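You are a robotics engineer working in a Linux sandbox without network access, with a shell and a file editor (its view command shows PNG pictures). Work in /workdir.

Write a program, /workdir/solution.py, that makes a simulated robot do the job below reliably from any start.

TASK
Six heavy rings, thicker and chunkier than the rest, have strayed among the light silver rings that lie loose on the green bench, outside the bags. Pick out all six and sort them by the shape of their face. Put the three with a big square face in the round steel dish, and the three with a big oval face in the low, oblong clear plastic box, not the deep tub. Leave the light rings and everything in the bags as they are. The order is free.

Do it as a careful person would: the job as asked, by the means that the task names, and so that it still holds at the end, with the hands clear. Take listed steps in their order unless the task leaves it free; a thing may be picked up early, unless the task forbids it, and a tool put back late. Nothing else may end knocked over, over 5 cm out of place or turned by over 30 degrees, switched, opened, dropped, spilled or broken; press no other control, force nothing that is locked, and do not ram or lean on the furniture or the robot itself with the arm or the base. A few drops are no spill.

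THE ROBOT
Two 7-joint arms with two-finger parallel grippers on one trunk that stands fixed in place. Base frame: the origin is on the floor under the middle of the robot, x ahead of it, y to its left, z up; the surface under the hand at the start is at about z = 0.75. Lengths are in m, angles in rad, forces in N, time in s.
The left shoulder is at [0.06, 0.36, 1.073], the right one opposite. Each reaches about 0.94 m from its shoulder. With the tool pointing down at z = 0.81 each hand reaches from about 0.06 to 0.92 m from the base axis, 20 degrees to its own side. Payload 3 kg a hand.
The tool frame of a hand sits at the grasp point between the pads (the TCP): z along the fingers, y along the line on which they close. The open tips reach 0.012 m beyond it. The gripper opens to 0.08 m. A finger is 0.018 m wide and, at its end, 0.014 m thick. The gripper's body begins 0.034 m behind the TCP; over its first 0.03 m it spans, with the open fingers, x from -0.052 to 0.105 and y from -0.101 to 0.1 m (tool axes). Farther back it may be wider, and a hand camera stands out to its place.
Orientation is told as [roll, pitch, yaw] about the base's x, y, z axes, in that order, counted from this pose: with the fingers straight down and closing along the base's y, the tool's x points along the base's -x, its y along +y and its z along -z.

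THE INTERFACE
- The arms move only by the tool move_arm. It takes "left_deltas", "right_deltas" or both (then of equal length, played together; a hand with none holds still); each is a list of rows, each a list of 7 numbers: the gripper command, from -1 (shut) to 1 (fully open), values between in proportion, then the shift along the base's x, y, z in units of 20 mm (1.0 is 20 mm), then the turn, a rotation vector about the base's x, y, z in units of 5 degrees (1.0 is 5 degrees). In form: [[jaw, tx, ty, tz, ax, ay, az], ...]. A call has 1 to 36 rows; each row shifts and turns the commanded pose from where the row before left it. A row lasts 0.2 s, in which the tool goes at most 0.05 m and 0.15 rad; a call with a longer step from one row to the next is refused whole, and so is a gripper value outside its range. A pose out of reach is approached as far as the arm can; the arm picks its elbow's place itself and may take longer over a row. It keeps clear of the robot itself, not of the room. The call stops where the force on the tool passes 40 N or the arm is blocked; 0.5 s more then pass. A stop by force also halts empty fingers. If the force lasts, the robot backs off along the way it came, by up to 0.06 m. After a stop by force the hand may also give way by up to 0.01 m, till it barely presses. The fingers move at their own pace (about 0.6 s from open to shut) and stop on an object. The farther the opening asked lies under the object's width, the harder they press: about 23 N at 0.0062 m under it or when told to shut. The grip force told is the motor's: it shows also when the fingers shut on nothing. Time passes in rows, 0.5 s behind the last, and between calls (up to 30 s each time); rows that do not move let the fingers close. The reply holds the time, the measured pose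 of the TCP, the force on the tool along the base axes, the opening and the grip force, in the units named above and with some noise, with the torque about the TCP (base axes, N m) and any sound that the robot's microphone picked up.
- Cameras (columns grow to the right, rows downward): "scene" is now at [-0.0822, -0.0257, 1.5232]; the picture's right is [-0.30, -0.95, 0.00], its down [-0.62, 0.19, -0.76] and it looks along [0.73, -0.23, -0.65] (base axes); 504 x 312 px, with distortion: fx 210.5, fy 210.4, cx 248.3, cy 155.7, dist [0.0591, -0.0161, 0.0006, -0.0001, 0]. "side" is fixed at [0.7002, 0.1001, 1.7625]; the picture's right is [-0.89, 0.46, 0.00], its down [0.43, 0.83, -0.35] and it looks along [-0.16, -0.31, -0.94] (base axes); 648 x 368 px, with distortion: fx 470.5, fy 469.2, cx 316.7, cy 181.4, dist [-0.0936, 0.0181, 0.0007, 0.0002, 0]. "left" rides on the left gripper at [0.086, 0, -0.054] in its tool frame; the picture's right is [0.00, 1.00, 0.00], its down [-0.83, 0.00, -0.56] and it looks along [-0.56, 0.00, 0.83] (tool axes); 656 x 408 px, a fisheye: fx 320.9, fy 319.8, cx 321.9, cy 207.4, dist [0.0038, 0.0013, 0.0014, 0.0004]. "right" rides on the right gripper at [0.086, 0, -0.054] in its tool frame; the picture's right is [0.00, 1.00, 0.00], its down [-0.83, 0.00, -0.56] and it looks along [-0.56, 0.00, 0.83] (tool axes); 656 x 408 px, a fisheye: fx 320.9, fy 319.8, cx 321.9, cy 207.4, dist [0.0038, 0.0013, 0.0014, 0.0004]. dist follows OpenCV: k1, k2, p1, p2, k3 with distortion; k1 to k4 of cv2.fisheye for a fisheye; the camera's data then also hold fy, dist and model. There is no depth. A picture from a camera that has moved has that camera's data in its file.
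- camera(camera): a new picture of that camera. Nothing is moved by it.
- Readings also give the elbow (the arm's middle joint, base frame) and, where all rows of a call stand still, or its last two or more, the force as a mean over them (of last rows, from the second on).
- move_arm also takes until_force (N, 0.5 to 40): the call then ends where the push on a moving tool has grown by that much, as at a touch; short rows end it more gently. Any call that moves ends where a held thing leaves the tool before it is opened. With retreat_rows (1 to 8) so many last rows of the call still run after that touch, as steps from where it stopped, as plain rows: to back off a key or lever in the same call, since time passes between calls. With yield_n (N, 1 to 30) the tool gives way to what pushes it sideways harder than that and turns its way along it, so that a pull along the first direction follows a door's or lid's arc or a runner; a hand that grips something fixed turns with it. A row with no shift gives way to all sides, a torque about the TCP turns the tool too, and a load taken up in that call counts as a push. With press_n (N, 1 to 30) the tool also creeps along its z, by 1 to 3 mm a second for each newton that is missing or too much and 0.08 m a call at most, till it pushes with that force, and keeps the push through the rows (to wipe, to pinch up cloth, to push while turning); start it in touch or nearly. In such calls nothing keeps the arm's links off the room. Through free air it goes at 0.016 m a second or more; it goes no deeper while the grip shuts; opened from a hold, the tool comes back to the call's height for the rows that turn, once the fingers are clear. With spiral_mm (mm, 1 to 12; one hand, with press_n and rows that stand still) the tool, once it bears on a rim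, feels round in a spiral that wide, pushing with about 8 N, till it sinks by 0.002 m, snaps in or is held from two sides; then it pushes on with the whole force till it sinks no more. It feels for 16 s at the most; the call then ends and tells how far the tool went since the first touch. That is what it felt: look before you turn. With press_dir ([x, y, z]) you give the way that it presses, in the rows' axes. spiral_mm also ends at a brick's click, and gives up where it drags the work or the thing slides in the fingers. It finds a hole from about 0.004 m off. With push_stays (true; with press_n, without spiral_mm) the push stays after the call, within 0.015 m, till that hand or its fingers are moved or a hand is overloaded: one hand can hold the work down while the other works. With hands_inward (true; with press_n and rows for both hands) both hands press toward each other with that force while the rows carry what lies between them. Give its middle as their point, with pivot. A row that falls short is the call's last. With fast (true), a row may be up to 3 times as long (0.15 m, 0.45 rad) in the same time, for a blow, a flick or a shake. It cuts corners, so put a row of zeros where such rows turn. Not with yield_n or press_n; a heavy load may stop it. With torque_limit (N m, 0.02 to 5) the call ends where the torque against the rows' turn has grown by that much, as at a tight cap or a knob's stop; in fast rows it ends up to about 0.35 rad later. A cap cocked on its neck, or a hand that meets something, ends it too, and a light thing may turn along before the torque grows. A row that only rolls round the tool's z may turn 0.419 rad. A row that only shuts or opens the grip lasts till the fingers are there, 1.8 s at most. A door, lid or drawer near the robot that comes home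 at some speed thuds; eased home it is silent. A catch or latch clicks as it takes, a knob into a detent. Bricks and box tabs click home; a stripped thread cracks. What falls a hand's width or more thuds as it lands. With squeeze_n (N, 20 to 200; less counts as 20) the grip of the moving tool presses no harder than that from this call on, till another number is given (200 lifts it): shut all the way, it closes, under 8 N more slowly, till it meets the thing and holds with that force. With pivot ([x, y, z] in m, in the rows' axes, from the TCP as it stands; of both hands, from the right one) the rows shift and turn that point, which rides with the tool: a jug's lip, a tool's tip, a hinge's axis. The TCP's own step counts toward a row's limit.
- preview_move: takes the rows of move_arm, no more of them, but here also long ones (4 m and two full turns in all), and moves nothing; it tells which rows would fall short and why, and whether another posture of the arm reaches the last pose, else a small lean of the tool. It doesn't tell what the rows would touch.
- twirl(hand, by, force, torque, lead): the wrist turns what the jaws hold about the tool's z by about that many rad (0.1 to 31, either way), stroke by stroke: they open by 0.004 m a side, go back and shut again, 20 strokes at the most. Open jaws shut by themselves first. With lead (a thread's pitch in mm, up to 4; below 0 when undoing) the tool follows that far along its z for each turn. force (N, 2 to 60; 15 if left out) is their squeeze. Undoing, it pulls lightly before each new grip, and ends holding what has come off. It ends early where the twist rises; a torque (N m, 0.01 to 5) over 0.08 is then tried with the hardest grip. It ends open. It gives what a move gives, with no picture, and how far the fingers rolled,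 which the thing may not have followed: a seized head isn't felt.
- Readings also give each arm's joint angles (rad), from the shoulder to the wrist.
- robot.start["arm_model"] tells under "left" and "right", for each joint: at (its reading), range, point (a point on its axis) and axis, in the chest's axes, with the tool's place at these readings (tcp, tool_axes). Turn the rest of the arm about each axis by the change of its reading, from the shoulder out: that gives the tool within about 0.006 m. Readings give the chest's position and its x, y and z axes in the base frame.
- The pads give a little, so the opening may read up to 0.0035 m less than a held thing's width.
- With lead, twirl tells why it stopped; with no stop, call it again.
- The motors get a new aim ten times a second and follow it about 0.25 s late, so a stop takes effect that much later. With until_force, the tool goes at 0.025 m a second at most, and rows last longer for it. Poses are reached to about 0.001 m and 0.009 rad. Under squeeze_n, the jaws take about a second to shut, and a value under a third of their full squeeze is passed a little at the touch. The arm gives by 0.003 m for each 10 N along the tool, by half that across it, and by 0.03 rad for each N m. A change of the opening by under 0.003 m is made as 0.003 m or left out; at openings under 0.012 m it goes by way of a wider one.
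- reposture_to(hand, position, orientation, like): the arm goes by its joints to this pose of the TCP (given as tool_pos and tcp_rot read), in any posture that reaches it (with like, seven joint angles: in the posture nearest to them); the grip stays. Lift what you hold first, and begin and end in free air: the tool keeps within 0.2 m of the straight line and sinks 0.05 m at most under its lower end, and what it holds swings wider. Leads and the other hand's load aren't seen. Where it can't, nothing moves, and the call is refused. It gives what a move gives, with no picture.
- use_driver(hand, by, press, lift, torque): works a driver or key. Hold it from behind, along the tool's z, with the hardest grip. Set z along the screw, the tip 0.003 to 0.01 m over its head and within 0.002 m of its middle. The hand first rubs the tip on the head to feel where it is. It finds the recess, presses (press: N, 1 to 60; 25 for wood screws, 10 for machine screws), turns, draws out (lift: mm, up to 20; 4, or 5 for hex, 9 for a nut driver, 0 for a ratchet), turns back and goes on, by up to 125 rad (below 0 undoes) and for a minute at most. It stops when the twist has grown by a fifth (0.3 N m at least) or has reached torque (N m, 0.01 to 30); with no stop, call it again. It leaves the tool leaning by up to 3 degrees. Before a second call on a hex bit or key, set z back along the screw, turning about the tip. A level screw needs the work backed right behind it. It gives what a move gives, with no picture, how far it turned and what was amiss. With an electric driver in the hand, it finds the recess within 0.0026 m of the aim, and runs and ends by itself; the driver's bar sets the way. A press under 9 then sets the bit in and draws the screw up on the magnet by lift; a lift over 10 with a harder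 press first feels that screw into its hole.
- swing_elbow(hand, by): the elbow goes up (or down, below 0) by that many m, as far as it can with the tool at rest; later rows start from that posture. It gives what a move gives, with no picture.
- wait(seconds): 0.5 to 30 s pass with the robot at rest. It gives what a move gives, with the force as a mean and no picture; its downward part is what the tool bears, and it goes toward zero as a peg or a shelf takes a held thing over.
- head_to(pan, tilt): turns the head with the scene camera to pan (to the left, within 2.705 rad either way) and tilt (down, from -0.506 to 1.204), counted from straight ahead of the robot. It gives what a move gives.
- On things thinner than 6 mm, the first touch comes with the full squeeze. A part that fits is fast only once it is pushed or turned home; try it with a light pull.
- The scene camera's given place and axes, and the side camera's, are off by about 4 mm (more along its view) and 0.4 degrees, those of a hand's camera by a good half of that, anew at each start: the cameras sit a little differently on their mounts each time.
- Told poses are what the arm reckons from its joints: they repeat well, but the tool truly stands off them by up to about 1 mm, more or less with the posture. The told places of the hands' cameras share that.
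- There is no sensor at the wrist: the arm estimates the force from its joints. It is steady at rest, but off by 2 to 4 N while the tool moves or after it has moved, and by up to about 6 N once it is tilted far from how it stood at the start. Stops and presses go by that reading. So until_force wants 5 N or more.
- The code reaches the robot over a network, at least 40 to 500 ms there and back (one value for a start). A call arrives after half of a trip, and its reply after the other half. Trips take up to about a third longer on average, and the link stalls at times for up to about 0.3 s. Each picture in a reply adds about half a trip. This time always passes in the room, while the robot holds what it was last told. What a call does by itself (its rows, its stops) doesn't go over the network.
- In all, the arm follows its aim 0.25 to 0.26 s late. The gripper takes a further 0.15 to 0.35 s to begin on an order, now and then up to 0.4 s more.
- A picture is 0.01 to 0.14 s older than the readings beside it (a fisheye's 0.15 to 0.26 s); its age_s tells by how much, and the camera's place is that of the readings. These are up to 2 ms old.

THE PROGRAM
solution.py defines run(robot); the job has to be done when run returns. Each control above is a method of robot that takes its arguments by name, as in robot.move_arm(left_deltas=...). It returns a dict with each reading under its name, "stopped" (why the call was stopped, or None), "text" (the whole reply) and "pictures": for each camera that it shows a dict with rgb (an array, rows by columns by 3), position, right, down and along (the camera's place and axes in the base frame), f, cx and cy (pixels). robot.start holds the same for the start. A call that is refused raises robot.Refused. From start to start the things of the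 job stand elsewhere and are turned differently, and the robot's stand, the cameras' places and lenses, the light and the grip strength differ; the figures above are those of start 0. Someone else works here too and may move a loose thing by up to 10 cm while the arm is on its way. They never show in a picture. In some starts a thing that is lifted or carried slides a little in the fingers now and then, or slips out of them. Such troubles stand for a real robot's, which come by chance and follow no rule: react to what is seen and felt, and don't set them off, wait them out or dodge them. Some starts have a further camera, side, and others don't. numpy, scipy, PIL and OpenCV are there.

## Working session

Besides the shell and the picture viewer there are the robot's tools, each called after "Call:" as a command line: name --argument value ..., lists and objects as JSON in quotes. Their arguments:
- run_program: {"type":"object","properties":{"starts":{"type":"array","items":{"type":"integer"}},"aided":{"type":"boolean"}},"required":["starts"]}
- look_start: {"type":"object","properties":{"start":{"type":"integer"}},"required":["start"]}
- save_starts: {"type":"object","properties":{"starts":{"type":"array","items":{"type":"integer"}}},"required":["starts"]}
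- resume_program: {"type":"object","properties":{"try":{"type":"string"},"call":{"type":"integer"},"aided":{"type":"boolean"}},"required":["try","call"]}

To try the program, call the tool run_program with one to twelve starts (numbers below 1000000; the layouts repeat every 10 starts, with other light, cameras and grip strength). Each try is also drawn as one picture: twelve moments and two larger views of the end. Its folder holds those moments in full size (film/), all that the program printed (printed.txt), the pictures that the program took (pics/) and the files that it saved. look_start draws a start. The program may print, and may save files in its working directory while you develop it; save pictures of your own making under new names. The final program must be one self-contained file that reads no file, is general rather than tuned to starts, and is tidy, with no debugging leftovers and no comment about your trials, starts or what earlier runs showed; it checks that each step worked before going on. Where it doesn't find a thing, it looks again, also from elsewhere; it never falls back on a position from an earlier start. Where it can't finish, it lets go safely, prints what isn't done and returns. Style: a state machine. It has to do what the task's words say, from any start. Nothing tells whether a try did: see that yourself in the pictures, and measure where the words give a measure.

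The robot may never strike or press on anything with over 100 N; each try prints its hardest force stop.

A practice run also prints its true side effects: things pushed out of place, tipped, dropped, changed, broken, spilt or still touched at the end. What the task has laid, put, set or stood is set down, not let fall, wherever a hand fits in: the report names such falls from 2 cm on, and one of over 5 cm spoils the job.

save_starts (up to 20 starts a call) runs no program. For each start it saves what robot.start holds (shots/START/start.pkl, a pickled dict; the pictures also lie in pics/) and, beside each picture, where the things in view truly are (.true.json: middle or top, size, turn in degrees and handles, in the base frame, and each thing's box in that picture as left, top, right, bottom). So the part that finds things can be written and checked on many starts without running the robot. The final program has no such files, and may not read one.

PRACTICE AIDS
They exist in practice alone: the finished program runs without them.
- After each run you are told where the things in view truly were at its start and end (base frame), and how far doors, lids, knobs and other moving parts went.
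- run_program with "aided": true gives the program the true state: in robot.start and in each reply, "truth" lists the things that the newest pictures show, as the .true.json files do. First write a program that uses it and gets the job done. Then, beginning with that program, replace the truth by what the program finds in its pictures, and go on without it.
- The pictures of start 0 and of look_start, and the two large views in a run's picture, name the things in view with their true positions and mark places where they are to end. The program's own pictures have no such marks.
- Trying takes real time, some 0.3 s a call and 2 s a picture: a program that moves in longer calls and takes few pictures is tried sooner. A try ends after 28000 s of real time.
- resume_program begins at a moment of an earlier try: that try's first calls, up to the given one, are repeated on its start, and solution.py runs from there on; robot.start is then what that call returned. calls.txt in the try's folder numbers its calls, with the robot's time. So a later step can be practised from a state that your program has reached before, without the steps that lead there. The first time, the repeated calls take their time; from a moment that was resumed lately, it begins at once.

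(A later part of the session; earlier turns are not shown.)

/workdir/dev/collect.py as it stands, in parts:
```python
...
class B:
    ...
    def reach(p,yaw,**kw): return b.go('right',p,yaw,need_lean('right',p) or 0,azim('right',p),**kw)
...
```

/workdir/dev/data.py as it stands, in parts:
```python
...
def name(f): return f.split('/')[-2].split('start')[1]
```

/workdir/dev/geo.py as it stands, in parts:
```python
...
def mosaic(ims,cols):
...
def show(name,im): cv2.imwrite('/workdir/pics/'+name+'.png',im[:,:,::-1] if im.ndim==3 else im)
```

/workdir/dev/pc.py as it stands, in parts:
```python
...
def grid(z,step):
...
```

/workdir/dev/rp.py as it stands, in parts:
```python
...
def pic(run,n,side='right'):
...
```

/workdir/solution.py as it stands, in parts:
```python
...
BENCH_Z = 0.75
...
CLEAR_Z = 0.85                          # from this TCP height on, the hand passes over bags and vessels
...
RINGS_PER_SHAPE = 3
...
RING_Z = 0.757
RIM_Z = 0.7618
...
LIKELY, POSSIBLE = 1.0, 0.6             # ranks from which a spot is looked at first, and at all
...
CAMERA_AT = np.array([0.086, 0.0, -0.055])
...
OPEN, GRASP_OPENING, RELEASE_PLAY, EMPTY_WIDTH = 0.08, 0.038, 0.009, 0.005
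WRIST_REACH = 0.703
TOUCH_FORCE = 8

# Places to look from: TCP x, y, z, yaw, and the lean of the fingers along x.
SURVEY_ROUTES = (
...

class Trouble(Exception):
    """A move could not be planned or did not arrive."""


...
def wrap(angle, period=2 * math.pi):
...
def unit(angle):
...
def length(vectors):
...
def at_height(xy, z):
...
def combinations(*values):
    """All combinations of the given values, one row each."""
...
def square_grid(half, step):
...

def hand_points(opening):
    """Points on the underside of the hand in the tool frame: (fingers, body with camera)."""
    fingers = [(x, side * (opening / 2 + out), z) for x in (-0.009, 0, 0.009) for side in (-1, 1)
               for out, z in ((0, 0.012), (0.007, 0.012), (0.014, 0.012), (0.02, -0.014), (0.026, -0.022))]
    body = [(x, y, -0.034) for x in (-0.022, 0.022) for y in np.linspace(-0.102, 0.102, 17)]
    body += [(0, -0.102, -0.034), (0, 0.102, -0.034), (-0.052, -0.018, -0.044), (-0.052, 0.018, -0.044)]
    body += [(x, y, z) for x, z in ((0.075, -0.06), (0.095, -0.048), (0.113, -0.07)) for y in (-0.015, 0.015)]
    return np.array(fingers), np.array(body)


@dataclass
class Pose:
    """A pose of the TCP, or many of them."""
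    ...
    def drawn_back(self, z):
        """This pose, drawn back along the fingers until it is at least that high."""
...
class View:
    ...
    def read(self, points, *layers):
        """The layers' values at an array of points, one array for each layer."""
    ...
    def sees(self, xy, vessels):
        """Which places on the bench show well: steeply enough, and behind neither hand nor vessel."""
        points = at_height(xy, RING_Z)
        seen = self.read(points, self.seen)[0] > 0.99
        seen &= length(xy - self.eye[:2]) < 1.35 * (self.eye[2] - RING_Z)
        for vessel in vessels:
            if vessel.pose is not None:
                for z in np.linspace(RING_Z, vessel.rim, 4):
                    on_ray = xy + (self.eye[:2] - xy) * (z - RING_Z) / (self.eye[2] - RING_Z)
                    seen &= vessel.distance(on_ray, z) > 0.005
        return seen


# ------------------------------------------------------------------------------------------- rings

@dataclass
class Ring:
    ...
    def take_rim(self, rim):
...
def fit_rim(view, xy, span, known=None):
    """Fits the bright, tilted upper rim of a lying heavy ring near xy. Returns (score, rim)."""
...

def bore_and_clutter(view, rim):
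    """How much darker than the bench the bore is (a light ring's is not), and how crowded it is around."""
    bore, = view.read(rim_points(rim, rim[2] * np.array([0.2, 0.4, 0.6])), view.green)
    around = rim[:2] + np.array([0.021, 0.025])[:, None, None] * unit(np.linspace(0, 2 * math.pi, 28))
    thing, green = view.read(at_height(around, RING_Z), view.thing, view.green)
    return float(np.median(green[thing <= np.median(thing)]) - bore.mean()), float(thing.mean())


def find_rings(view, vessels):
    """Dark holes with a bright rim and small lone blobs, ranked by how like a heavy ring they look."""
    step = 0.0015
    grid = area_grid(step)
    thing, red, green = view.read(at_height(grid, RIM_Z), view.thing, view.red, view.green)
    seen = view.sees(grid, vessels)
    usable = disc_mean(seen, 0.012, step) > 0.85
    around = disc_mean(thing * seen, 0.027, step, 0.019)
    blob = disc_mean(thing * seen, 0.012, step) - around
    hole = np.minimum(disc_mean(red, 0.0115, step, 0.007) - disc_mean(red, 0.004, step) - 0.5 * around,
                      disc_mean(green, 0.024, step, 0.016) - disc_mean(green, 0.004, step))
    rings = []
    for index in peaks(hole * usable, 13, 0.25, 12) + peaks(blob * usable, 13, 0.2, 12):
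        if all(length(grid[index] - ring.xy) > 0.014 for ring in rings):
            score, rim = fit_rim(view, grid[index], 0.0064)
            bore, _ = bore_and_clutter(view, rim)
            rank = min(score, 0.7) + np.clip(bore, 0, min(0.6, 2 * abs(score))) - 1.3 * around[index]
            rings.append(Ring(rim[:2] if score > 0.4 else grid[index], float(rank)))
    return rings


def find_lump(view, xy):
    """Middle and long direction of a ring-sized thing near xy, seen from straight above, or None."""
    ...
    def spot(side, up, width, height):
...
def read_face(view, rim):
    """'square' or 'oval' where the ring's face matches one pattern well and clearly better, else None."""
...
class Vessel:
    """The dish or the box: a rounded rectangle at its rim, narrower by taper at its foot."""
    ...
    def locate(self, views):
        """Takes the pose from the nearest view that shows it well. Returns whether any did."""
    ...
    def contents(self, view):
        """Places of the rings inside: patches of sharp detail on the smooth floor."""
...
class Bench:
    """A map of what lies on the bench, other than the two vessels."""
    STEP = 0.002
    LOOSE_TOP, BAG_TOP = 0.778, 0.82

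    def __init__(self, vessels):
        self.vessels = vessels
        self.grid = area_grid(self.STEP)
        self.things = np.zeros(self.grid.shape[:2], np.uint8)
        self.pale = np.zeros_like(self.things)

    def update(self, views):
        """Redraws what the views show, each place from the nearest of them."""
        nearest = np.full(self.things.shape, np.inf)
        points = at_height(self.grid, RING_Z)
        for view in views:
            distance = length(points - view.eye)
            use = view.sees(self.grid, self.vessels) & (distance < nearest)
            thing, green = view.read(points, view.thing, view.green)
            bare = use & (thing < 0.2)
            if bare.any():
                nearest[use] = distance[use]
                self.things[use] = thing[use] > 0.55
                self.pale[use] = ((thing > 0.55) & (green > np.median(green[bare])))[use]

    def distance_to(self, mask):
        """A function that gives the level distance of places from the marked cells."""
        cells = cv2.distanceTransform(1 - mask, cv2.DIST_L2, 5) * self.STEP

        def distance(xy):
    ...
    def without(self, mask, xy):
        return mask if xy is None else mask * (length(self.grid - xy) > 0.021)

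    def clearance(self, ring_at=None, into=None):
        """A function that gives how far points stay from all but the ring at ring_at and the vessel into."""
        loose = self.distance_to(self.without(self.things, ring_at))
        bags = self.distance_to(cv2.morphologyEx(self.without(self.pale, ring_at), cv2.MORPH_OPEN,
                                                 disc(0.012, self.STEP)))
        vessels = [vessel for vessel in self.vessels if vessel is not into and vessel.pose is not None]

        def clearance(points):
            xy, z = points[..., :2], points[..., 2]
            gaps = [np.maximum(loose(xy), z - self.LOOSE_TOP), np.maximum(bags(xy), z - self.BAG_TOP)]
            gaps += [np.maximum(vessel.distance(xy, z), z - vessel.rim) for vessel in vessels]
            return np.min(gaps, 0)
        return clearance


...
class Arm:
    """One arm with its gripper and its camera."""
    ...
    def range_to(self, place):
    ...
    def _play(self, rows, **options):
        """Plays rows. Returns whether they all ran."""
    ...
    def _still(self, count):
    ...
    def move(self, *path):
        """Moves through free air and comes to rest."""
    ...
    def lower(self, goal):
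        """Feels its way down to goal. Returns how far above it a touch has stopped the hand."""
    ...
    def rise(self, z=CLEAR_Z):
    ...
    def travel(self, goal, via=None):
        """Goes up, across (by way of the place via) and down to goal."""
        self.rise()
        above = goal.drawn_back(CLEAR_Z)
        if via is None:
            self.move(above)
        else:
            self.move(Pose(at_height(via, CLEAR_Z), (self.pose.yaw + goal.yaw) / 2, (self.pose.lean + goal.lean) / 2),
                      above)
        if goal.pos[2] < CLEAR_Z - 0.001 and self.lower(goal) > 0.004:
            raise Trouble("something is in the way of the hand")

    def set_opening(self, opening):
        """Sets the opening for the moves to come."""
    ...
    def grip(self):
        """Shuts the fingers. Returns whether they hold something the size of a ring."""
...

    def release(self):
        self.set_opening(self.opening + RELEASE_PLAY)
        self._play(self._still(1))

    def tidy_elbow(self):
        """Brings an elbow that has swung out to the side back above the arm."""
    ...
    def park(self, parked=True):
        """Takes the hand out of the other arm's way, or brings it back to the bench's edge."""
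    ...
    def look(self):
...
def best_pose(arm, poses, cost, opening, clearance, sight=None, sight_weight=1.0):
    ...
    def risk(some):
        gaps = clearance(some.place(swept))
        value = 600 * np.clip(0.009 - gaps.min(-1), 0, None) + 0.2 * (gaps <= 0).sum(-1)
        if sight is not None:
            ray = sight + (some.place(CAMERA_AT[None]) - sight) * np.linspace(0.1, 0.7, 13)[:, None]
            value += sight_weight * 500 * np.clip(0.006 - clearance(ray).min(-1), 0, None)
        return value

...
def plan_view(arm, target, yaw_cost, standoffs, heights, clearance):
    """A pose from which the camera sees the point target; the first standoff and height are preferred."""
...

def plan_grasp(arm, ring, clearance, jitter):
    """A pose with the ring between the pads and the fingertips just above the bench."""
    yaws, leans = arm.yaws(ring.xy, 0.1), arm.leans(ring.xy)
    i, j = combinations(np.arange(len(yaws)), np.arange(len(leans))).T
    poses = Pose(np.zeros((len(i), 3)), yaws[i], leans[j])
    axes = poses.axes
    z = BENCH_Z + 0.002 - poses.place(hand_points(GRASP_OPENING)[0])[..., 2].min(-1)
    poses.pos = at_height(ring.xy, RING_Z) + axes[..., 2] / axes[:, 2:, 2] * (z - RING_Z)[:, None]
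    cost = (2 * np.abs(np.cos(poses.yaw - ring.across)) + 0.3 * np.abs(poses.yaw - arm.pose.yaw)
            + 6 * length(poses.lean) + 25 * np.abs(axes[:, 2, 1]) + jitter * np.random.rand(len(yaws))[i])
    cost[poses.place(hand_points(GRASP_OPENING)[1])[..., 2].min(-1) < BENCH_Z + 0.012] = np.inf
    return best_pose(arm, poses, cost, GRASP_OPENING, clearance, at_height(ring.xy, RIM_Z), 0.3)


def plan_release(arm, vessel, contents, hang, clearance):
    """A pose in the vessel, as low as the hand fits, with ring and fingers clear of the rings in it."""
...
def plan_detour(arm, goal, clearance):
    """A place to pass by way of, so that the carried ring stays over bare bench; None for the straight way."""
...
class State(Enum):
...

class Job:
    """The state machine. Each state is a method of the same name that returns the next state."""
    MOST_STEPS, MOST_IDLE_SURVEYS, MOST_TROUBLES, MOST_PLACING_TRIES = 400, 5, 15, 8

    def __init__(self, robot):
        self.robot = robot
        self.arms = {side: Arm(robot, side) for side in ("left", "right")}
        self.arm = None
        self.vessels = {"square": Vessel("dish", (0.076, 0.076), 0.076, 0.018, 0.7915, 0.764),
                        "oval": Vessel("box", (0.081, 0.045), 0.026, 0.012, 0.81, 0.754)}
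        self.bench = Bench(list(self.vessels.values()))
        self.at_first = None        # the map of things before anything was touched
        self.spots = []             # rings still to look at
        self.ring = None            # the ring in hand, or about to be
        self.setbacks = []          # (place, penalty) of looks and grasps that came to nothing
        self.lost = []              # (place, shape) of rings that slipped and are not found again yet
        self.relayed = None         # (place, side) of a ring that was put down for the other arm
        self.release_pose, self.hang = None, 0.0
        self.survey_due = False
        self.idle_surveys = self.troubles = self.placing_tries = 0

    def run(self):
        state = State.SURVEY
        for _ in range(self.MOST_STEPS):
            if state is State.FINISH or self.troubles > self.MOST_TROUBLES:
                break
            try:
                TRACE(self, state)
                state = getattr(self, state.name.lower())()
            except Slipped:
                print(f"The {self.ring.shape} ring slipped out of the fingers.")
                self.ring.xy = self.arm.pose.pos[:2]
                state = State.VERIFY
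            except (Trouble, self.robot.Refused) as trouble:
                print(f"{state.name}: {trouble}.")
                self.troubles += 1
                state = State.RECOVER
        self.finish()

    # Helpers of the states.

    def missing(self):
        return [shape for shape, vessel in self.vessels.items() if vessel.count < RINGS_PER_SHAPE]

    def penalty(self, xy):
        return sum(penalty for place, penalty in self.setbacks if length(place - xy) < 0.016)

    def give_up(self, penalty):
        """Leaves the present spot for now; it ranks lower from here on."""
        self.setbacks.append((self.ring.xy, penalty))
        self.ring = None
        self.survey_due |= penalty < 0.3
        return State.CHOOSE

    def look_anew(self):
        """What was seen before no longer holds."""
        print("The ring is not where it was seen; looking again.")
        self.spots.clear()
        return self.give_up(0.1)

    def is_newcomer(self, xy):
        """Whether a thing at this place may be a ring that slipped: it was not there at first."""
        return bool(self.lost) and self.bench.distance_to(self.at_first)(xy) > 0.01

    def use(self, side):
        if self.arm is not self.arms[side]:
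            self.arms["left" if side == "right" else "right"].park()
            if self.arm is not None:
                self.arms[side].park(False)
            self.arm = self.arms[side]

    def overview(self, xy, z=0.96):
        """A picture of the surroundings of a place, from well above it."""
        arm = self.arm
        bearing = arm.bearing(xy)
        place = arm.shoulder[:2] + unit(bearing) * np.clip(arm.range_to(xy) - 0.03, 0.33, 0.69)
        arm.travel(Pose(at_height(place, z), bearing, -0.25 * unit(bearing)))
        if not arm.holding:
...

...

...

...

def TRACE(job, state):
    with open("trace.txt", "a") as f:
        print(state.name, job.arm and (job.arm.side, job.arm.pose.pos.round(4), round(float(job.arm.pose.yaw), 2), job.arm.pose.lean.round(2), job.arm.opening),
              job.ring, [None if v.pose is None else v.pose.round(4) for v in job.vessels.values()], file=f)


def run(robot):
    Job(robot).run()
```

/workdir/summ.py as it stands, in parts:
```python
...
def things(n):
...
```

View /workdir/pics/a.png

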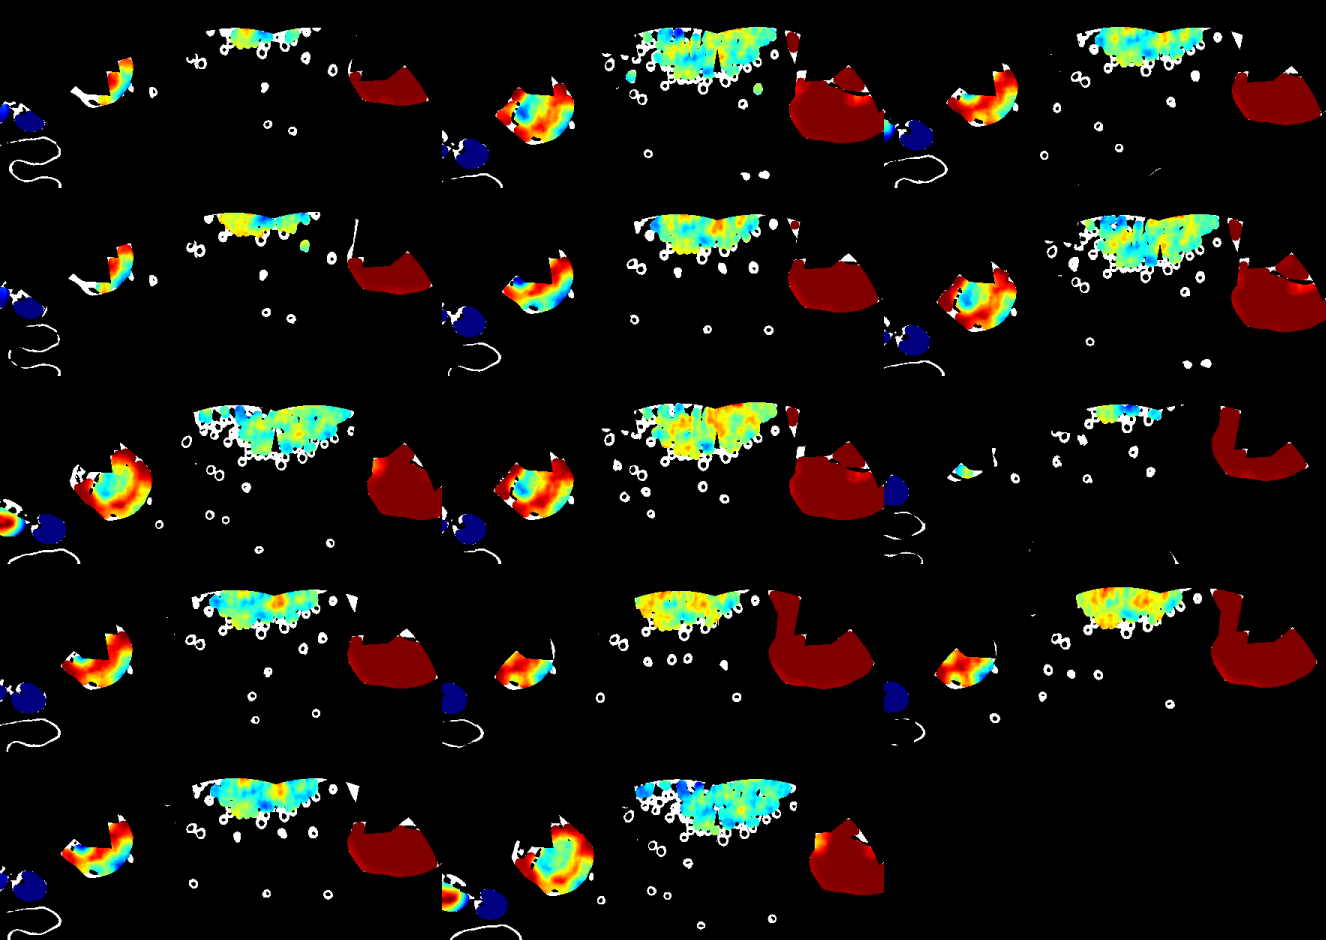

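View /workdir/start0/pics/000_side.png

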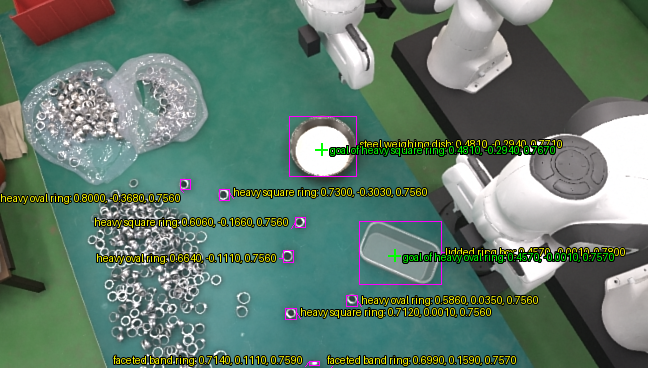

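```bash
cd /workdir && cat runs/009_start0/printed.txt | head -40; ls runs/009_start0; python - <<'E'
import sys; sys.path.insert(0,'/workdir/dev')
from rp import *
show('a',mosaic([pic('010',n)['rgb'] for n in (9,20,25,240)],2))
E
```

```text
go left [0.35 0.25 1.12] yaw 0.00 lean 0.00 err 0.9mm 0.004 stopped None q [0.428, -0.808, -0.054, 2.651, -0.037, 1.293, 0.4] t 1.8 pics []
go left [0.22 0.36 1.2 ] yaw 0.00 lean 0.00 err 0.4mm 0.006 stopped None q [0.353, -1.326, -0.145, 2.63, -0.143, 1.826, 0.279] t 3.3 pics []
go right [ 0.72 -0.5   0.9 ] yaw 0.00 lean 0.00 err 1.2mm 0.005 stopped None q [-0.157, 0.576, -0.059, 1.698, 0.042, 0.874, -0.237] t 5.9 pics []
go right [ 0.72  -0.5    0.785] yaw 0.00 lean 0.00 err 1.1mm 0.005 stopped None q [-0.164, 0.782, -0.049, 1.686, 0.052, 0.67, -0.243] t 12.4 pics []
PROBE 0.72 -0.5 [ 0.7192 -0.5004  0.7843] None
go right [ 0.72 -0.5   0.9 ] yaw 0.00 lean 0.00 err 1.3mm 0.006 stopped None q [-0.157, 0.576, -0.059, 1.707, 0.042, 0.859, -0.229] t 13.6 pics []
go right [ 0.76 -0.55  0.9 ] yaw 0.00 lean 0.00 err 1.2mm 0.006 stopped None q [-0.218, 0.738, -0.061, 1.422, 0.056, 0.988, -0.297] t 14.5 pics []
go right [ 0.76  -0.55   0.785] yaw 0.00 lean 0.00 err 2.4mm 0.004 stopped None q [-0.225, 0.929, -0.051, 1.398, 0.063, 0.815, -0.3] t 20.9 pics []
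PROBE 0.76 -0.55 [ 0.7614 -0.5496  0.7869] None
go right [ 0.76 -0.55  0.9 ] yaw 0.00 lean 0.00 err 3.4mm 0.006 stopped None q [-0.215, 0.735, -0.063, 1.436, 0.047, 0.976, -0.29] t 22.0 pics []
go right [ 0.8 -0.5  0.9] yaw 0.00 lean 0.00 err 0.8mm 0.005 stopped None q [-0.154, 0.834, -0.047, 1.251, 0.042, 1.052, -0.208] t 23.2 pics []
go right [ 0.8   -0.5    0.785] yaw 0.00 lean 0.00 err 7.1mm 0.006 stopped stopped in row 29 (right hand): the force on the tool changed by as much as was asked; the commanded pose now lies on the row's line, as far along as the tool got q [-0.161, 1.019, -0.04, 1.21, 0.049, 0.918, -0.211] t 29.9 pics []
PROBE 0.8 -0.5 [ 0.8005 -0.5005  0.7921] stopped in row 29 (right hand): the force on the tool changed by as much as was asked; the commanded pose now lies on the row's line, as far along as the tool got
go right [ 0.8 -0.5  0.9] yaw 0.00 lean 0.00 err 1.2mm 0.007 stopped None q [-0.152, 0.834, -0.051, 1.255, 0.035, 1.052, -0.202] t 31.0 pics []
go right [ 0.84 -0.55  0.9 ] yaw 0.00 lean 0.08 err 0.7mm 0.002 stopped None q [-0.213, 1.014, -0.049, 0.951, 0.047, 1.096, -0.257] t 32.1 pics []
go right [ 0.84  -0.55   0.785] yaw 0.00 lean 0.12 err 9.2mm 0.009 stopped stopped in row 29 (right hand): the force on the tool changed by as much as was asked; the commanded pose now lies on the row's line, as far along as the tool got q [-0.211, 1.159, -0.045, 0.976, 0.047, 0.881, -0.257] t 38.8 pics []
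PROBE 0.84 -0.55 [ 0.8416 -0.5497  0.7941] stopped in row 29 (right hand): the force on the tool changed by as much as was asked; the commanded pose now lies on the row's line, as far along as the tool got
go right [ 0.84 -0.55  0.9 ] yaw 0.00 lean 0.08 err 3.2mm 0.016 stopped None q [-0.218, 1.023, -0.042, 0.939, 0.047, 1.115, -0.26] t 39.9 pics []
go right [0.72 0.16 0.9 ] yaw 0.00 lean 0.28 err 1.4mm 0.009 stopped None q [0.651, 1.049, 0.031, 0.948, -0.042, 0.869, 0.689] t 44.1 pics []
go right [0.72  0.16  0.785] yaw 0.00 lean 0.34 err 3.6mm 0.006 stopped stopped in row 30 (right hand): the force on the tool changed by as much as was asked; the commanded pose now lies on the row's line, as far along as the tool got q [0.646, 1.22, 0.035, 0.955, -0.04, 0.628, 0.677] t 50.8 pics []
PROBE 0.72 0.16 [0.7202 0.1597 0.7886] stopped in row 30 (right hand): the force on the tool changed by as much as was asked; the commanded pose now lies on the row's line, as far along as the tool got
go right [0.72 0.16 0.9 ] yaw 0.00 lean 0.28 err 1.5mm 0.004 stopped None q [0.649, 1.042, 0.033, 0.962, -0.038, 0.862, 0.684] t 52.0 pics []
go right [0.75 0.18 0.9 ] yaw 0.00 lean 0.52 err 1.2mm 0.002 stopped None q [0.648, 1.103, 0.03, 0.951, -0.042, 0.567, 0.686] t 53.0 pics []
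go right [0.75  0.18  0.785] yaw 0.00 lean 0.00 err 82.9mm 0.382 stopped None q [0.656, 1.41, 0.033, 0.412, -0.033, 0.939, 0.67] t 55.5 pics []
PROBE 0.75 0.18 [0.75   0.1804 0.8679] None
go right [0.75 0.18 0.9 ] yaw 0.00 lean 0.52 err 0.4mm 0.003 stopped None q [0.653, 1.1, 0.019, 0.958, -0.03, 0.565, 0.679] t 56.7 pics []
go right [ 0.62 -0.05  0.9 ] yaw 0.00 lean 0.00 err 1.1mm 0.005 stopped None q [0.487, 0.476, 0.021, 1.869, -0.012, 0.792, 0.515] t 58.6 pics []
go right [ 0.66 -0.02  0.8 ] yaw 0.90 lean 0.60 err 0.9mm 0.009 stopped None q [0.056, 0.822, 0.436, 1.967, -0.127, -0.103, -0.492] t 61.5 pics []
go right [ 0.66 -0.2   0.9 ] yaw 0.00 lean 0.00 err 1.2mm 0.005 stopped None q [0.206, 0.429, 0.058, 1.946, -0.03, 0.768, 0.283] t 64.4 pics []
go right [ 0.72 -0.36  0.8 ] yaw -1.20 lean 0.60 err 0.5mm 0.006 stopped None q [0.627, 0.824, -0.592, 1.855, -0.379, 0.489, 1.747] t 68.2 pics []
go right [ 0.6  -0.2   0.95] yaw 0.00 lean 0.00 err 1.1mm 0.003 stopped None q [0.326, 0.199, -0.037, 2.149, 0.007, 0.796, 0.283] t 72.3 pics []
time_s: 73.4
left_tool_pos: [0.2203, 0.3602, 1.2002]
left_tcp_rot: [0.0, 0.0, 0.0]
left_ft_force: [0.8, 0.9, 0.1]
left_wrist_torque: [-0.08, 0.05, 0.1]
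left_grip_width: 0.08
left_finger_force: 0.2
left_joint angles: [0.349, -1.321, -0.143, 2.628, -0.143, 1.829, 0.278]
left_elbow: [-0.2051, 0.469, 1.23]
calls.txt
film
film.png
log.pkl
pics
printed.txt
solution.py
```

View /workdir/pics/a.png

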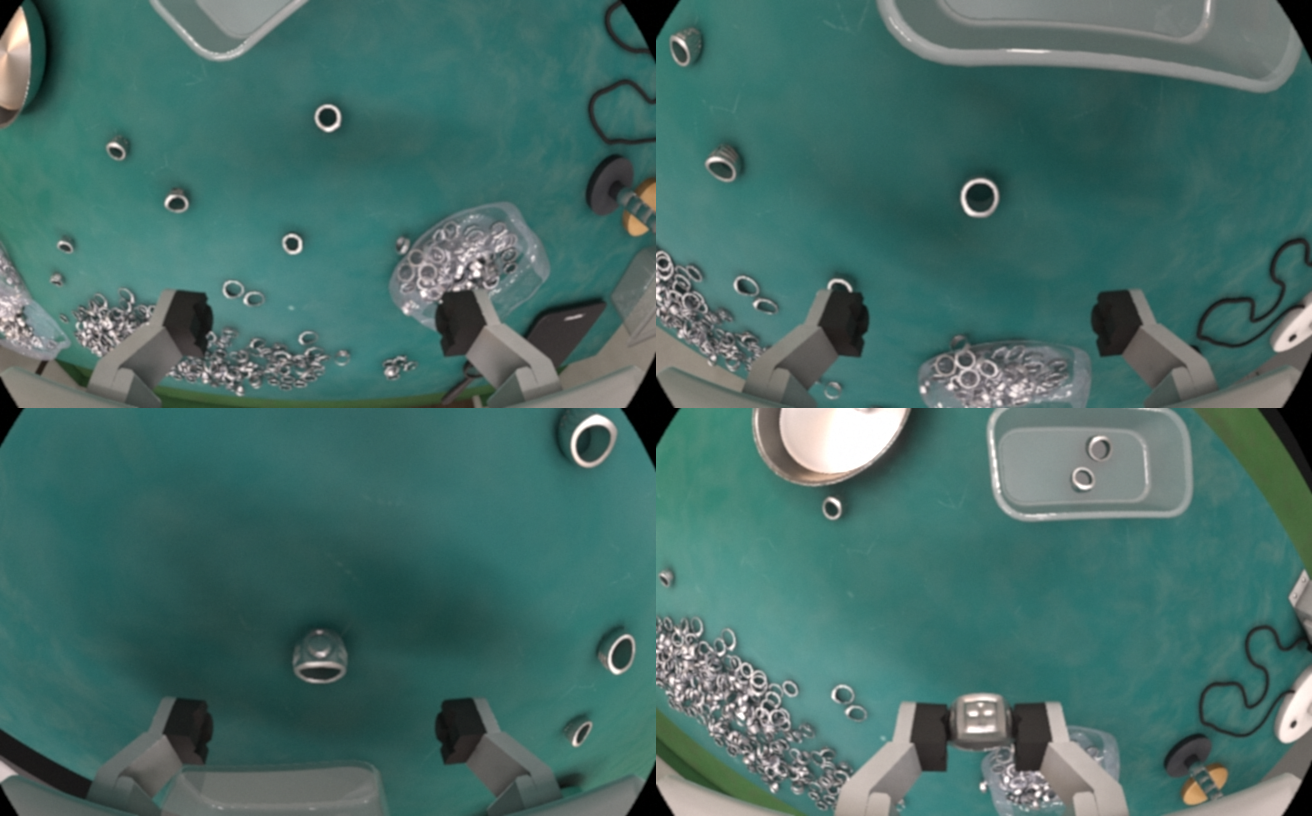

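```bash
cd /workdir && python - <<'E'
s=open('solution.py').read()
def rep(old,new,cnt=1):
    global s
    assert s.count(old)==cnt,(s.count(old),old)
    s=s.replace(old,new)
a=s.index("# Places to look from"); b=s.index("class Trouble")
s=s[:a]+'''# Places to survey from (TCP x, y, z, yaw, lean of the fingers along x), and their shifts when it is repeated.
SURVEY_ROUTE = (
    (0.49, -0.36, 1.07, 0.0, -0.3), (0.49, 0.02, 1.07, 0.0, -0.3),
    (0.60, 0.03, 0.95, 0.0, -0.05), (0.66, -0.17, 0.95, 0.0, -0.12), (0.66, -0.38, 0.95, 0.0, -0.12),
    (0.76, -0.40, 0.96, 3.0, 0.35), (0.75, -0.18, 0.96, 3.1, 0.35), (0.66, 0.04, 0.96, 3.2, 0.35),
)
SURVEY_SHIFTS = ((0.0, 0.0, 0.0), (-0.02, -0.08, -0.02), (-0.08, 0.06, 0.0))


'''+s[b:]
rep('''def bore_and_clutter(view, rim):
    """How much darker than the bench the bore is (a light ring's is not), and how crowded it is around."""
''','''def bore_darkness(view, rim):
    """How much darker than the bench around it the bore is; that of a thin, light ring hardly is."""
''')
rep('''- bore.mean()), float(thing.mean())''','''- bore.mean())''')
rep('''            bore, _ = bore_and_clutter(view, rim)
            rank = min(score, 0.7) + np.clip(bore, 0, min(0.6, 2 * abs(score))) - 1.3 * around[index]
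''','''            bore = np.clip(bore_darkness(view, rim), 0, min(0.6, 2 * abs(score)))
            rank = min(score, 0.7) + bore - 1.3 * around[index]
''')
rep('''        for vessel in vessels:
            if vessel.pose is not None:
                for z in np.linspace(RING_Z, vessel.rim, 4):
                    on_ray = xy + (self.eye[:2] - xy) * (z - RING_Z) / (self.eye[2] - RING_Z)
                    seen &= vessel.distance(on_ray, z) > 0.005
        return seen
''','''        for vessel in vessels:
            for z in np.linspace(RING_Z, vessel.rim, 4):
                on_ray = xy + (self.eye[:2] - xy) * (z - RING_Z) / (self.eye[2] - RING_Z)
                seen &= vessel.distance(on_ray, z) > 0.005
        return seen

    def shows_bare(self, xy):
        """Whether there is only bench where a ring at this place would be."""
        return self.read(at_height(xy + square_grid(0.008, 0.001), RIM_Z), self.thing)[0].mean() < 0.12
''')
rep('''    """A map of what lies on the bench, other than the two vessels."""''','''    """A map of what lies on the bench, other than the two vessels. What was not seen counts as taken."""''')
rep('''        self.things = np.zeros(self.grid.shape[:2], np.uint8)
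''','''        self.things = np.ones(self.grid.shape[:2], np.uint8)
''')
rep('''np.median(green[bare])))[use]

''','''np.median(green[bare])))[use]
        for vessel in self.vessels:
            covered = vessel.distance(self.grid, vessel.rim) < 0.008
            self.things[covered] = self.pale[covered] = 0

''')
rep('''        return mask if xy is None else mask * (length(self.grid - xy) > 0.021)
''','''        return mask if xy is None else mask * (length(self.grid - xy) > 0.021)

    def crowding(self, xy):
        """The share of the bench around a ring that other things take."""
        distance = length(self.grid - xy)
        return self.things[(distance > 0.018) & (distance < 0.03)].mean()
''')
rep('''if vessel is not into and vessel.pose is not None]''','''if vessel is not into]''')
rep('''    def release(self):
        self.set_opening(self.opening + RELEASE_PLAY)
        self._play(self._still(1))
''','''    def release(self, opening=0.0):
        self.set_opening(max(opening, self.opening + RELEASE_PLAY))
        self._play(self._still(1))

    def retire(self):
        """Comes up with an empty hand, and opens it wide for the moves to come."""
        self.rise()
        self.set_opening(OPEN)
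''')
rep('''        self.rise()
        self.set_opening(OPEN)
        self.move(*([edge''','''        self.retire()
        self.move(*([edge''')
rep('''def plan_grasp(arm, ring, clearance, jitter):''','''def plan_grasp(arm, ring, clearance):''')
rep(''' + jitter * np.random.rand(len(yaws))[i])''',''')''')
a=s.index("class Job:"); b=s.index("def TRACE")
s=s[:a]+'''class Job:
    """The state machine. Each state is a method of the same name that returns the next state."""
    MOST_STEPS, MOST_IDLE_SURVEYS, MOST_TROUBLES, MOST_PLACING_TRIES = 400, 5, 15, 8

    def __init__(self, robot):
        self.robot = robot
        self.arms = {side: Arm(robot, side) for side in ("left", "right")}
        self.arm = None
        self.vessels = {"square": Vessel("dish", (0.076, 0.076), 0.076, 0.018, 0.7915, 0.764),
                        "oval": Vessel("box", (0.081, 0.045), 0.026, 0.012, 0.81, 0.754)}
        self.bench = Bench(list(self.vessels.values()))
        self.at_first = None        # the map of things before anything was touched, less the rings taken since
        self.spots = []             # rings still to look at
        self.ring = None            # the ring in hand, or about to be
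        self.astray = []            # rings that have left the hand and are not seen in their vessel yet
        self.setbacks = []          # (place, penalty) of looks and grasps that came to nothing
        self.blocked = []           # places in the vessel where the held ring did not go down
        self.relayed = None         # (place, side) of a ring that was put down for the other arm
        self.release_pose, self.hang = None, 0.0
        self.survey_due = False
        self.idle_surveys = self.troubles = self.placing_tries = 0

    def run(self):
        state = State.SURVEY
        for _ in range(self.MOST_STEPS):
            if state is State.FINISH or self.troubles > self.MOST_TROUBLES:
                break
            try:
                TRACE(self, state)
                state = getattr(self, state.name.lower())()
            except Slipped:
                print(f"The {self.ring.shape} ring slipped out of the fingers.")
                self.part_with_ring()
                state = State.VERIFY
            except (Trouble, self.robot.Refused) as trouble:
                print(f"{state.name}: {trouble}.")
                self.troubles += 1
                state = State.RECOVER
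        self.finish()

    # What is known.

    def missing(self):
        return [shape for shape, vessel in self.vessels.items() if vessel.count < RINGS_PER_SHAPE]

    def penalties(self, xy):
        return [penalty for place, penalty in self.setbacks if length(place - xy) < 0.016]

    def variation(self):
        """A turn that differs with each try at the present spot."""
        return (0.0, 1.0, -1.0, 1.6)[len(self.penalties(self.ring.xy)) % 4]

    def give_up(self, penalty):
        """Leaves the present spot for now; it ranks lower from here on."""
        self.setbacks.append((self.ring.xy, penalty))
        self.ring = None
        return State.CHOOSE

    def look_anew(self, reason):
        """What was seen before no longer holds."""
        print(f"{reason}; looking again.")
        self.give_up(0.1)
        return State.SURVEY

    def part_with_ring(self):
        self.astray.append(Ring(self.arm.pose.pos[:2], 0.0, shape=self.ring.shape))
        self.ring = None

    def newcomer(self, xy):
        """The ring gone astray that a thing at this place may be, since nothing lay there at first; else None."""
        if self.astray and self.bench.distance_to(self.at_first)(xy) > 0.01:
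            return min(self.astray, key=lambda ring: length(ring.xy - xy))
        return None

    def observe(self, *views):
        for vessel in self.vessels.values():
            vessel.locate(views)
        if all(vessel.pose is not None for vessel in self.vessels.values()):
            self.bench.update(views)

    # Moves that several states share.

    def use(self, side):
        if self.arm is not self.arms[side]:
            self.arms["left" if side == "right" else "right"].park()
            if self.arm is not None:
                self.arms[side].park(False)
            self.arm = self.arms[side]

    def overview(self, xy, z=0.96):
        """A picture of the surroundings of a place, from well above it."""
        arm = self.arm
        bearing = arm.bearing(xy)
        place = arm.shoulder[:2] + unit(bearing) * np.clip(arm.range_to(xy) - 0.03, 0.33, 0.69)
        arm.travel(Pose(at_height(place, z), bearing, -0.25 * unit(bearing)))
        if not arm.holding:
            arm.tidy_elbow()
        return arm.look()

    def look_at(self, target, yaw_cost, standoffs, heights):
        """A close picture of the point target. Before the hand goes low, it checks its way from above."""
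        def plan():
            return plan_view(arm, target, yaw_cost, standoffs, heights, self.bench.clearance(target[:2]))

        arm = self.arm
        pose, via = plan(), None
        if pose.pos[2] < CLEAR_Z:
            arm.travel(pose.drawn_back(CLEAR_Z))
            self.observe(arm.look())
            pose = plan()
        if arm.holding:
            via = plan_detour(arm, pose, self.bench.clearance(into=self.vessels[self.ring.shape]))
        arm.travel(pose, via)
        return arm.look()

    def look_into(self, vessel, turn=0.0):
        """A close picture in which the vessel is found, looking for it from higher up where it has moved."""
        def yaw_cost(yaw):
            return 6 * (not vessel.round) * np.cos(yaw - aimed[2]) ** 2 + 0.3 * wrap(yaw - wanted) ** 2

        wanted = self.arm.pose.yaw + turn
        for height in (0.97, 1.0, 1.03, 1.06):
            aimed = vessel.pose
            view = self.look_at(at_height(aimed[:2], vessel.rim + 0.01), yaw_cost, (0.068, 0.085), (0.86,))
            if not vessel.locate([view]):
                self.observe(self.overview(aimed[:2], height))
                wanted += 2.0
            elif length(vessel.pose[:2] - aimed[:2]) < 0.02:
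                return view
        raise Trouble(f"the {vessel.name} is not to be seen")

    def put_down(self):
        """Sets the held ring down on bare bench that both arms reach."""
        arm = self.arm
        self.observe(self.overview(np.array([0.62, 0.0])))
        clearance = self.bench.clearance()
        places = combinations(np.arange(0.45, 0.72, 0.02), np.arange(-0.16, 0.17, 0.02))
        places = places[[max(other.range_to(xy) for other in self.arms.values()) < 0.75 for xy in places]]
        self.ring.xy = places[np.argmax(clearance(at_height(places, RING_Z)))]
        pose = plan_grasp(arm, self.ring, clearance)
        arm.travel(pose.drawn_back(CLEAR_Z))
        if arm.lower(pose) > 0.012:
            raise Trouble("something is in the way of the ring")
        arm.release()

    # The states.

    def survey(self):
        """Looks over the whole bench from two sides, and lists the spots that look like heavy rings."""
        self.use("right")
        self.arm.retire()
        shift = SURVEY_SHIFTS[self.idle_surveys % len(SURVEY_SHIFTS)]
        self.idle_surveys += 1
        views = [self.overview(ring.xy) for ring in self.astray]
        for *place, yaw, lean in SURVEY_ROUTE:
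            self.arm.travel(Pose(np.add(place, shift), yaw, np.array([lean, 0.0])))
            views.append(self.arm.look())
        self.observe(*views)
        if any(vessel.pose is None for vessel in self.vessels.values()):
            return State.SURVEY if self.idle_surveys < self.MOST_IDLE_SURVEYS else State.FINISH
        if self.at_first is None:
            self.at_first = self.bench.things.copy()
        self.survey_due, self.spots = False, []
        self.setbacks = [(place, 0.7 * penalty) for place, penalty in self.setbacks]
        found = [ring for view in views for ring in find_rings(view, self.vessels.values())]
        for ring in sorted(found, key=lambda ring: -ring.rank):
            if all(length(ring.xy - other.xy) > 0.018 for other in self.spots):
                self.spots.append(ring)
        return State.CHOOSE

    def choose(self):
        """Picks the spot most like a heavy ring; a doubtful one only while rings are missing after a survey."""
        def rank(ring):
            least = LIKELY + 0.05 if ring.rank > 0 and self.newcomer(ring.xy) else 0.0
            return max(ring.rank, least) - sum(self.penalties(ring.xy))

        self.spots.sort(key=rank)
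        best = rank(self.spots[-1]) if self.spots else 0.0
        if best >= (POSSIBLE if self.missing() and not self.survey_due else LIKELY):
            self.ring = self.spots.pop()
            return State.INSPECT
        if (self.missing() or self.survey_due) and self.idle_surveys < self.MOST_IDLE_SURVEYS:
            return State.VERIFY if self.astray else State.SURVEY
        return State.FINISH

    def inspect(self):
        """Looks at the spot from close above: is it a heavy ring, and which way does it face?"""
        ring = self.ring
        side = "right"
        if self.arms["right"].range_to(ring.xy) > max(RING_RANGE, self.arms["left"].range_to(ring.xy)):
            side = "left"
        if self.relayed and length(self.relayed[0] - ring.xy) < 0.12:
            side = self.relayed[1]
        self.use(side)
        self.arm.retire()
        self.observe(self.overview(ring.xy))
        wanted = self.arm.bearing(ring.xy) + 1.3 * self.variation()
        view = self.look_at(at_height(ring.xy, RING_Z), lambda yaw: 0.3 * wrap(yaw - wanted) ** 2,
                            (0.09, 0.07, 0.11), (CLEAR_Z,))
        self.observe(view)
        score, rim = fit_rim(view, ring.xy, 0.0112)
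        deep = bore_darkness(view, rim) > 0.37
        if score > 0.65 and deep and 0.0076 < rim[2] < 0.0109:
            ring.take_rim(rim)
            return State.IDENTIFY
        if view.shows_bare(ring.xy):
            return self.look_anew("Nothing lies where a ring was seen")
        if self.newcomer(ring.xy) and (score < 0.75 or deep):
            return self.identify_by_place()
        return self.give_up(0.45)

    def identify(self):
        """Reads the ring's face from in front of it. A hidden face waits until only one shape is left."""
        def yaw_cost(yaw):
            again = sum(2.0 * (np.abs(wrap(yaw - earlier)) < 0.25) for earlier in tried)
            return 4 * wrap(yaw - ring.rim[3] - math.pi) ** 2 + again

        ring, tried = self.ring, []
        for _ in range(3):
            view = self.look_at(at_height(ring.xy, RING_Z), yaw_cost, (0.086, 0.07, 0.055), (0.795, 0.81, 0.83))
            tried.append(self.arm.pose.yaw)
            score, rim = fit_rim(view, ring.rim, 0.006, ring.rim)
            if score > 0.4:
                ring.take_rim(rim)
                ring.shape = read_face(view, rim)
                if ring.shape:
                    return State.GRASP
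            elif view.shows_bare(ring.xy):
                return self.look_anew("The ring is not where it was seen")
        if self.newcomer(ring.xy):
            return self.identify_by_place()
        if len(self.missing()) == 1 and self.penalties(ring.xy) and self.bench.crowding(ring.xy) < 0.25:
            ring.shape, = self.missing()
            return State.GRASP
        return self.give_up(0.35)

    def identify_by_place(self):
        """A ring that slipped may lie any way up: its shape is known, its place is taken from straight above."""
        ring = self.ring
        ring.shape = self.newcomer(ring.xy).shape
        view = self.look_at(at_height(ring.xy, RING_Z), lambda yaw: 0.0, (0.01, 0.025), (CLEAR_Z + 0.005,))
        self.observe(view)
        lump = find_lump(view, ring.xy)
        if lump is None:
            return self.give_up(0.35)
        (ring.xy, ring.across), ring.rim = lump, None
        return State.GRASP

    def grasp(self):
        """Checks from just above that the ring is still there, takes it and lifts it."""
        arm, ring = self.arm, self.ring
        clearance = self.bench.clearance(ring.xy)
        ring.across += 0.4 * self.variation()
        pose = plan_grasp(arm, ring, clearance)
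        arm.rise()
        arm.set_opening(GRASP_OPENING)
        arm.travel(pose.drawn_back(pose.pos[2] + 0.026))
        view = arm.look()
        if clearance(sight_line(at_height(ring.xy, RIM_Z), view.eye)).min() > 0.005:
            shift = np.zeros(2)
            if ring.rim is not None:
                score, rim = fit_rim(view, ring.rim, 0.012, ring.rim)
                shift = (rim[:2] - ring.rim[:2]) * (score > 0.45)
            if view.shows_bare(ring.xy) or length(shift) > 0.006:
                return self.look_anew("The ring is not where it was seen")
            pose.pos[:2] += shift / 2
        if arm.lower(pose) > 0.004 or not arm.grip():
            arm.release(GRASP_OPENING)
            return self.look_anew("The fingers did not get hold of the ring")
        self.hang = arm.pose.pos[2] - BENCH_Z
        if self.newcomer(ring.xy):
            same = [other for other in self.astray if other.shape == ring.shape]
            self.astray = [other for other in self.astray if other not in same[-1:]]
        self.at_first = self.bench.without(self.at_first, ring.xy)
        self.bench.things = self.bench.without(self.bench.things, ring.xy)
        self.relayed, self.blocked, self.survey_due = None, [], True
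        self.idle_surveys = self.placing_tries = 0
        arm.rise()
        return State.CARRY

    def carry(self):
        """Brings the ring over its vessel and picks a free place in it."""
        arm, vessel = self.arm, self.vessels[self.ring.shape]
        self.placing_tries += 1
        if self.placing_tries > self.MOST_PLACING_TRIES:
            return State.FINISH
        if arm.range_to(vessel.pose) > max(VESSEL_RANGE, min(a.range_to(vessel.pose) for a in self.arms.values())):
            return State.RELAY
        view = self.look_into(vessel)
        self.observe(view)
        taken = [*vessel.contents(view), *self.blocked]
        self.release_pose = plan_release(arm, vessel, taken, self.hang, self.bench.clearance(into=vessel))
        return State.PLACE

    def place(self):
        """Checks that the vessel stands still, and sets the ring down in it."""
        arm, vessel = self.arm, self.vessels[self.ring.shape]
        planned = vessel.pose
        arm.travel(self.release_pose.drawn_back(CLEAR_Z + 0.005))
        seen = vessel.locate([arm.look()])
        if length(vessel.pose[:2] - planned[:2]) > 0.005 or abs(wrap(vessel.pose[2] - planned[2], math.pi)) > 0.08:
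            return State.CARRY
        if not seen and self.placing_tries < 2:
            return State.CARRY
        if arm.lower(self.release_pose) > 0.008:
            self.blocked.append(arm.pose.pos[:2])
            raise Trouble(f"the hand stopped high above the floor of the {vessel.name}")
        arm.release()
        self.part_with_ring()
        return State.VERIFY

    def relay(self):
        """The vessel is out of this arm's reach: leaves the ring for the other arm."""
        self.put_down()
        self.relayed = (self.ring.xy, "left" if self.arm.side == "right" else "right")
        self.spots.append(Ring(self.ring.xy, 2 * LIKELY))
        self.part_with_ring()
        return State.CHOOSE

    def verify(self):
        """A ring that has left the hand counts only once its vessel shows one more."""
        self.arm.retire()
        for ring in self.astray[::-1]:
            vessel = self.vessels[ring.shape]
            if any(len(vessel.contents(self.look_into(vessel, turn))) > vessel.count for turn in (0.0, math.pi)):
                vessel.count += 1
                self.astray.remove(ring)
                print(f"{ring.shape.capitalize()} ring {vessel.count} lies in the {vessel.name}.")
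        return State.SURVEY if self.astray else State.CHOOSE

    def recover(self):
        """Draws the hand back from a move that failed, and looks at how things stand now."""
        if self.arm is None:
            return State.SURVEY
        self.arm.rise(0.93)
        if self.arm.holding:
            self.observe(self.overview(self.arm.pose.pos[:2]))
            return State.CARRY
        self.arm.tidy_elbow()
        if self.ring:
            self.give_up(0.15)
        return State.SURVEY if self.idle_surveys < self.MOST_IDLE_SURVEYS else State.FINISH

    def finish(self):
        """Lets go of a ring that is still held, clears the hand and tells what is not done."""
        def let_go_here():
            arm.lower(Pose(at_height(arm.pose.pos[:2], BENCH_Z + self.hang), arm.pose.yaw, arm.pose.lean))
            arm.release()

        arm = self.arm or self.arms["right"]
        for step, needs_ring in ((self.put_down, True), (let_go_here, True), (lambda: arm.rise(0.95), False)):
            try:
                if arm.holding or not needs_ring:
                    step()
            except (Trouble, Slipped, self.robot.Refused) as trouble:
                print(f"FINISH: {trouble}.")
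        for shape in self.missing():
            vessel = self.vessels[shape]
            print(f"Not done: only {vessel.count} of {RINGS_PER_SHAPE} {shape} rings are in the {vessel.name}.")
        if not self.missing():
            print("Done: three square rings lie in the dish and three oval rings in the box.")


'''+s[b:]
rep('''@dataclass
class Ring:''','''@dataclass(eq=False)
class Ring:''')
rep('''WRIST_REACH = 0.703
''','''WRIST_REACH = 0.703
RING_RANGE, VESSEL_RANGE = 0.83, 0.79   # level distances from the shoulder up to which an arm works
''')
rep('''            ray = sight + (some.place(CAMERA_AT[None]) - sight) * np.linspace(0.1, 0.7, 13)[:, None]
''','''            ray = sight_line(sight, some.place(CAMERA_AT[None]))
''')
rep('''def hand_points(opening):''','''def sight_line(target, eye):
    return target + (eye - target) * np.linspace(0.1, 0.7, 13)[:, None]


def hand_points(opening):''')
a=s.index("def TRACE"); b=s.index("def run(robot)")
s=s[:a]+'''def TRACE(job, state):
    r = lambda v: None if v is None else [round(float(x), 3) for x in np.ravel(v)]
    a, g = job.arm, job.ring
    with open("trace.txt", "a") as f:
        print(state.name, a and (a.side[0], r(a.pose.pos), r(a.pose.yaw), r(a.pose.lean), a.opening),
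              g and (r(g.xy), round(g.rank, 2), r(g.rim), g.shape), [r(v.pose) for v in job.vessels.values()], file=f)
        if state is State.CHOOSE:
            print("   spots", [(r(g.xy), round(g.rank, 2)) for g in sorted(job.spots, key=lambda g: -g.rank)[:8]], file=f)


'''+s[b:]
open('solution.py','w').write(s)
E
python -c "import solution"
```

```text
(no output)
```

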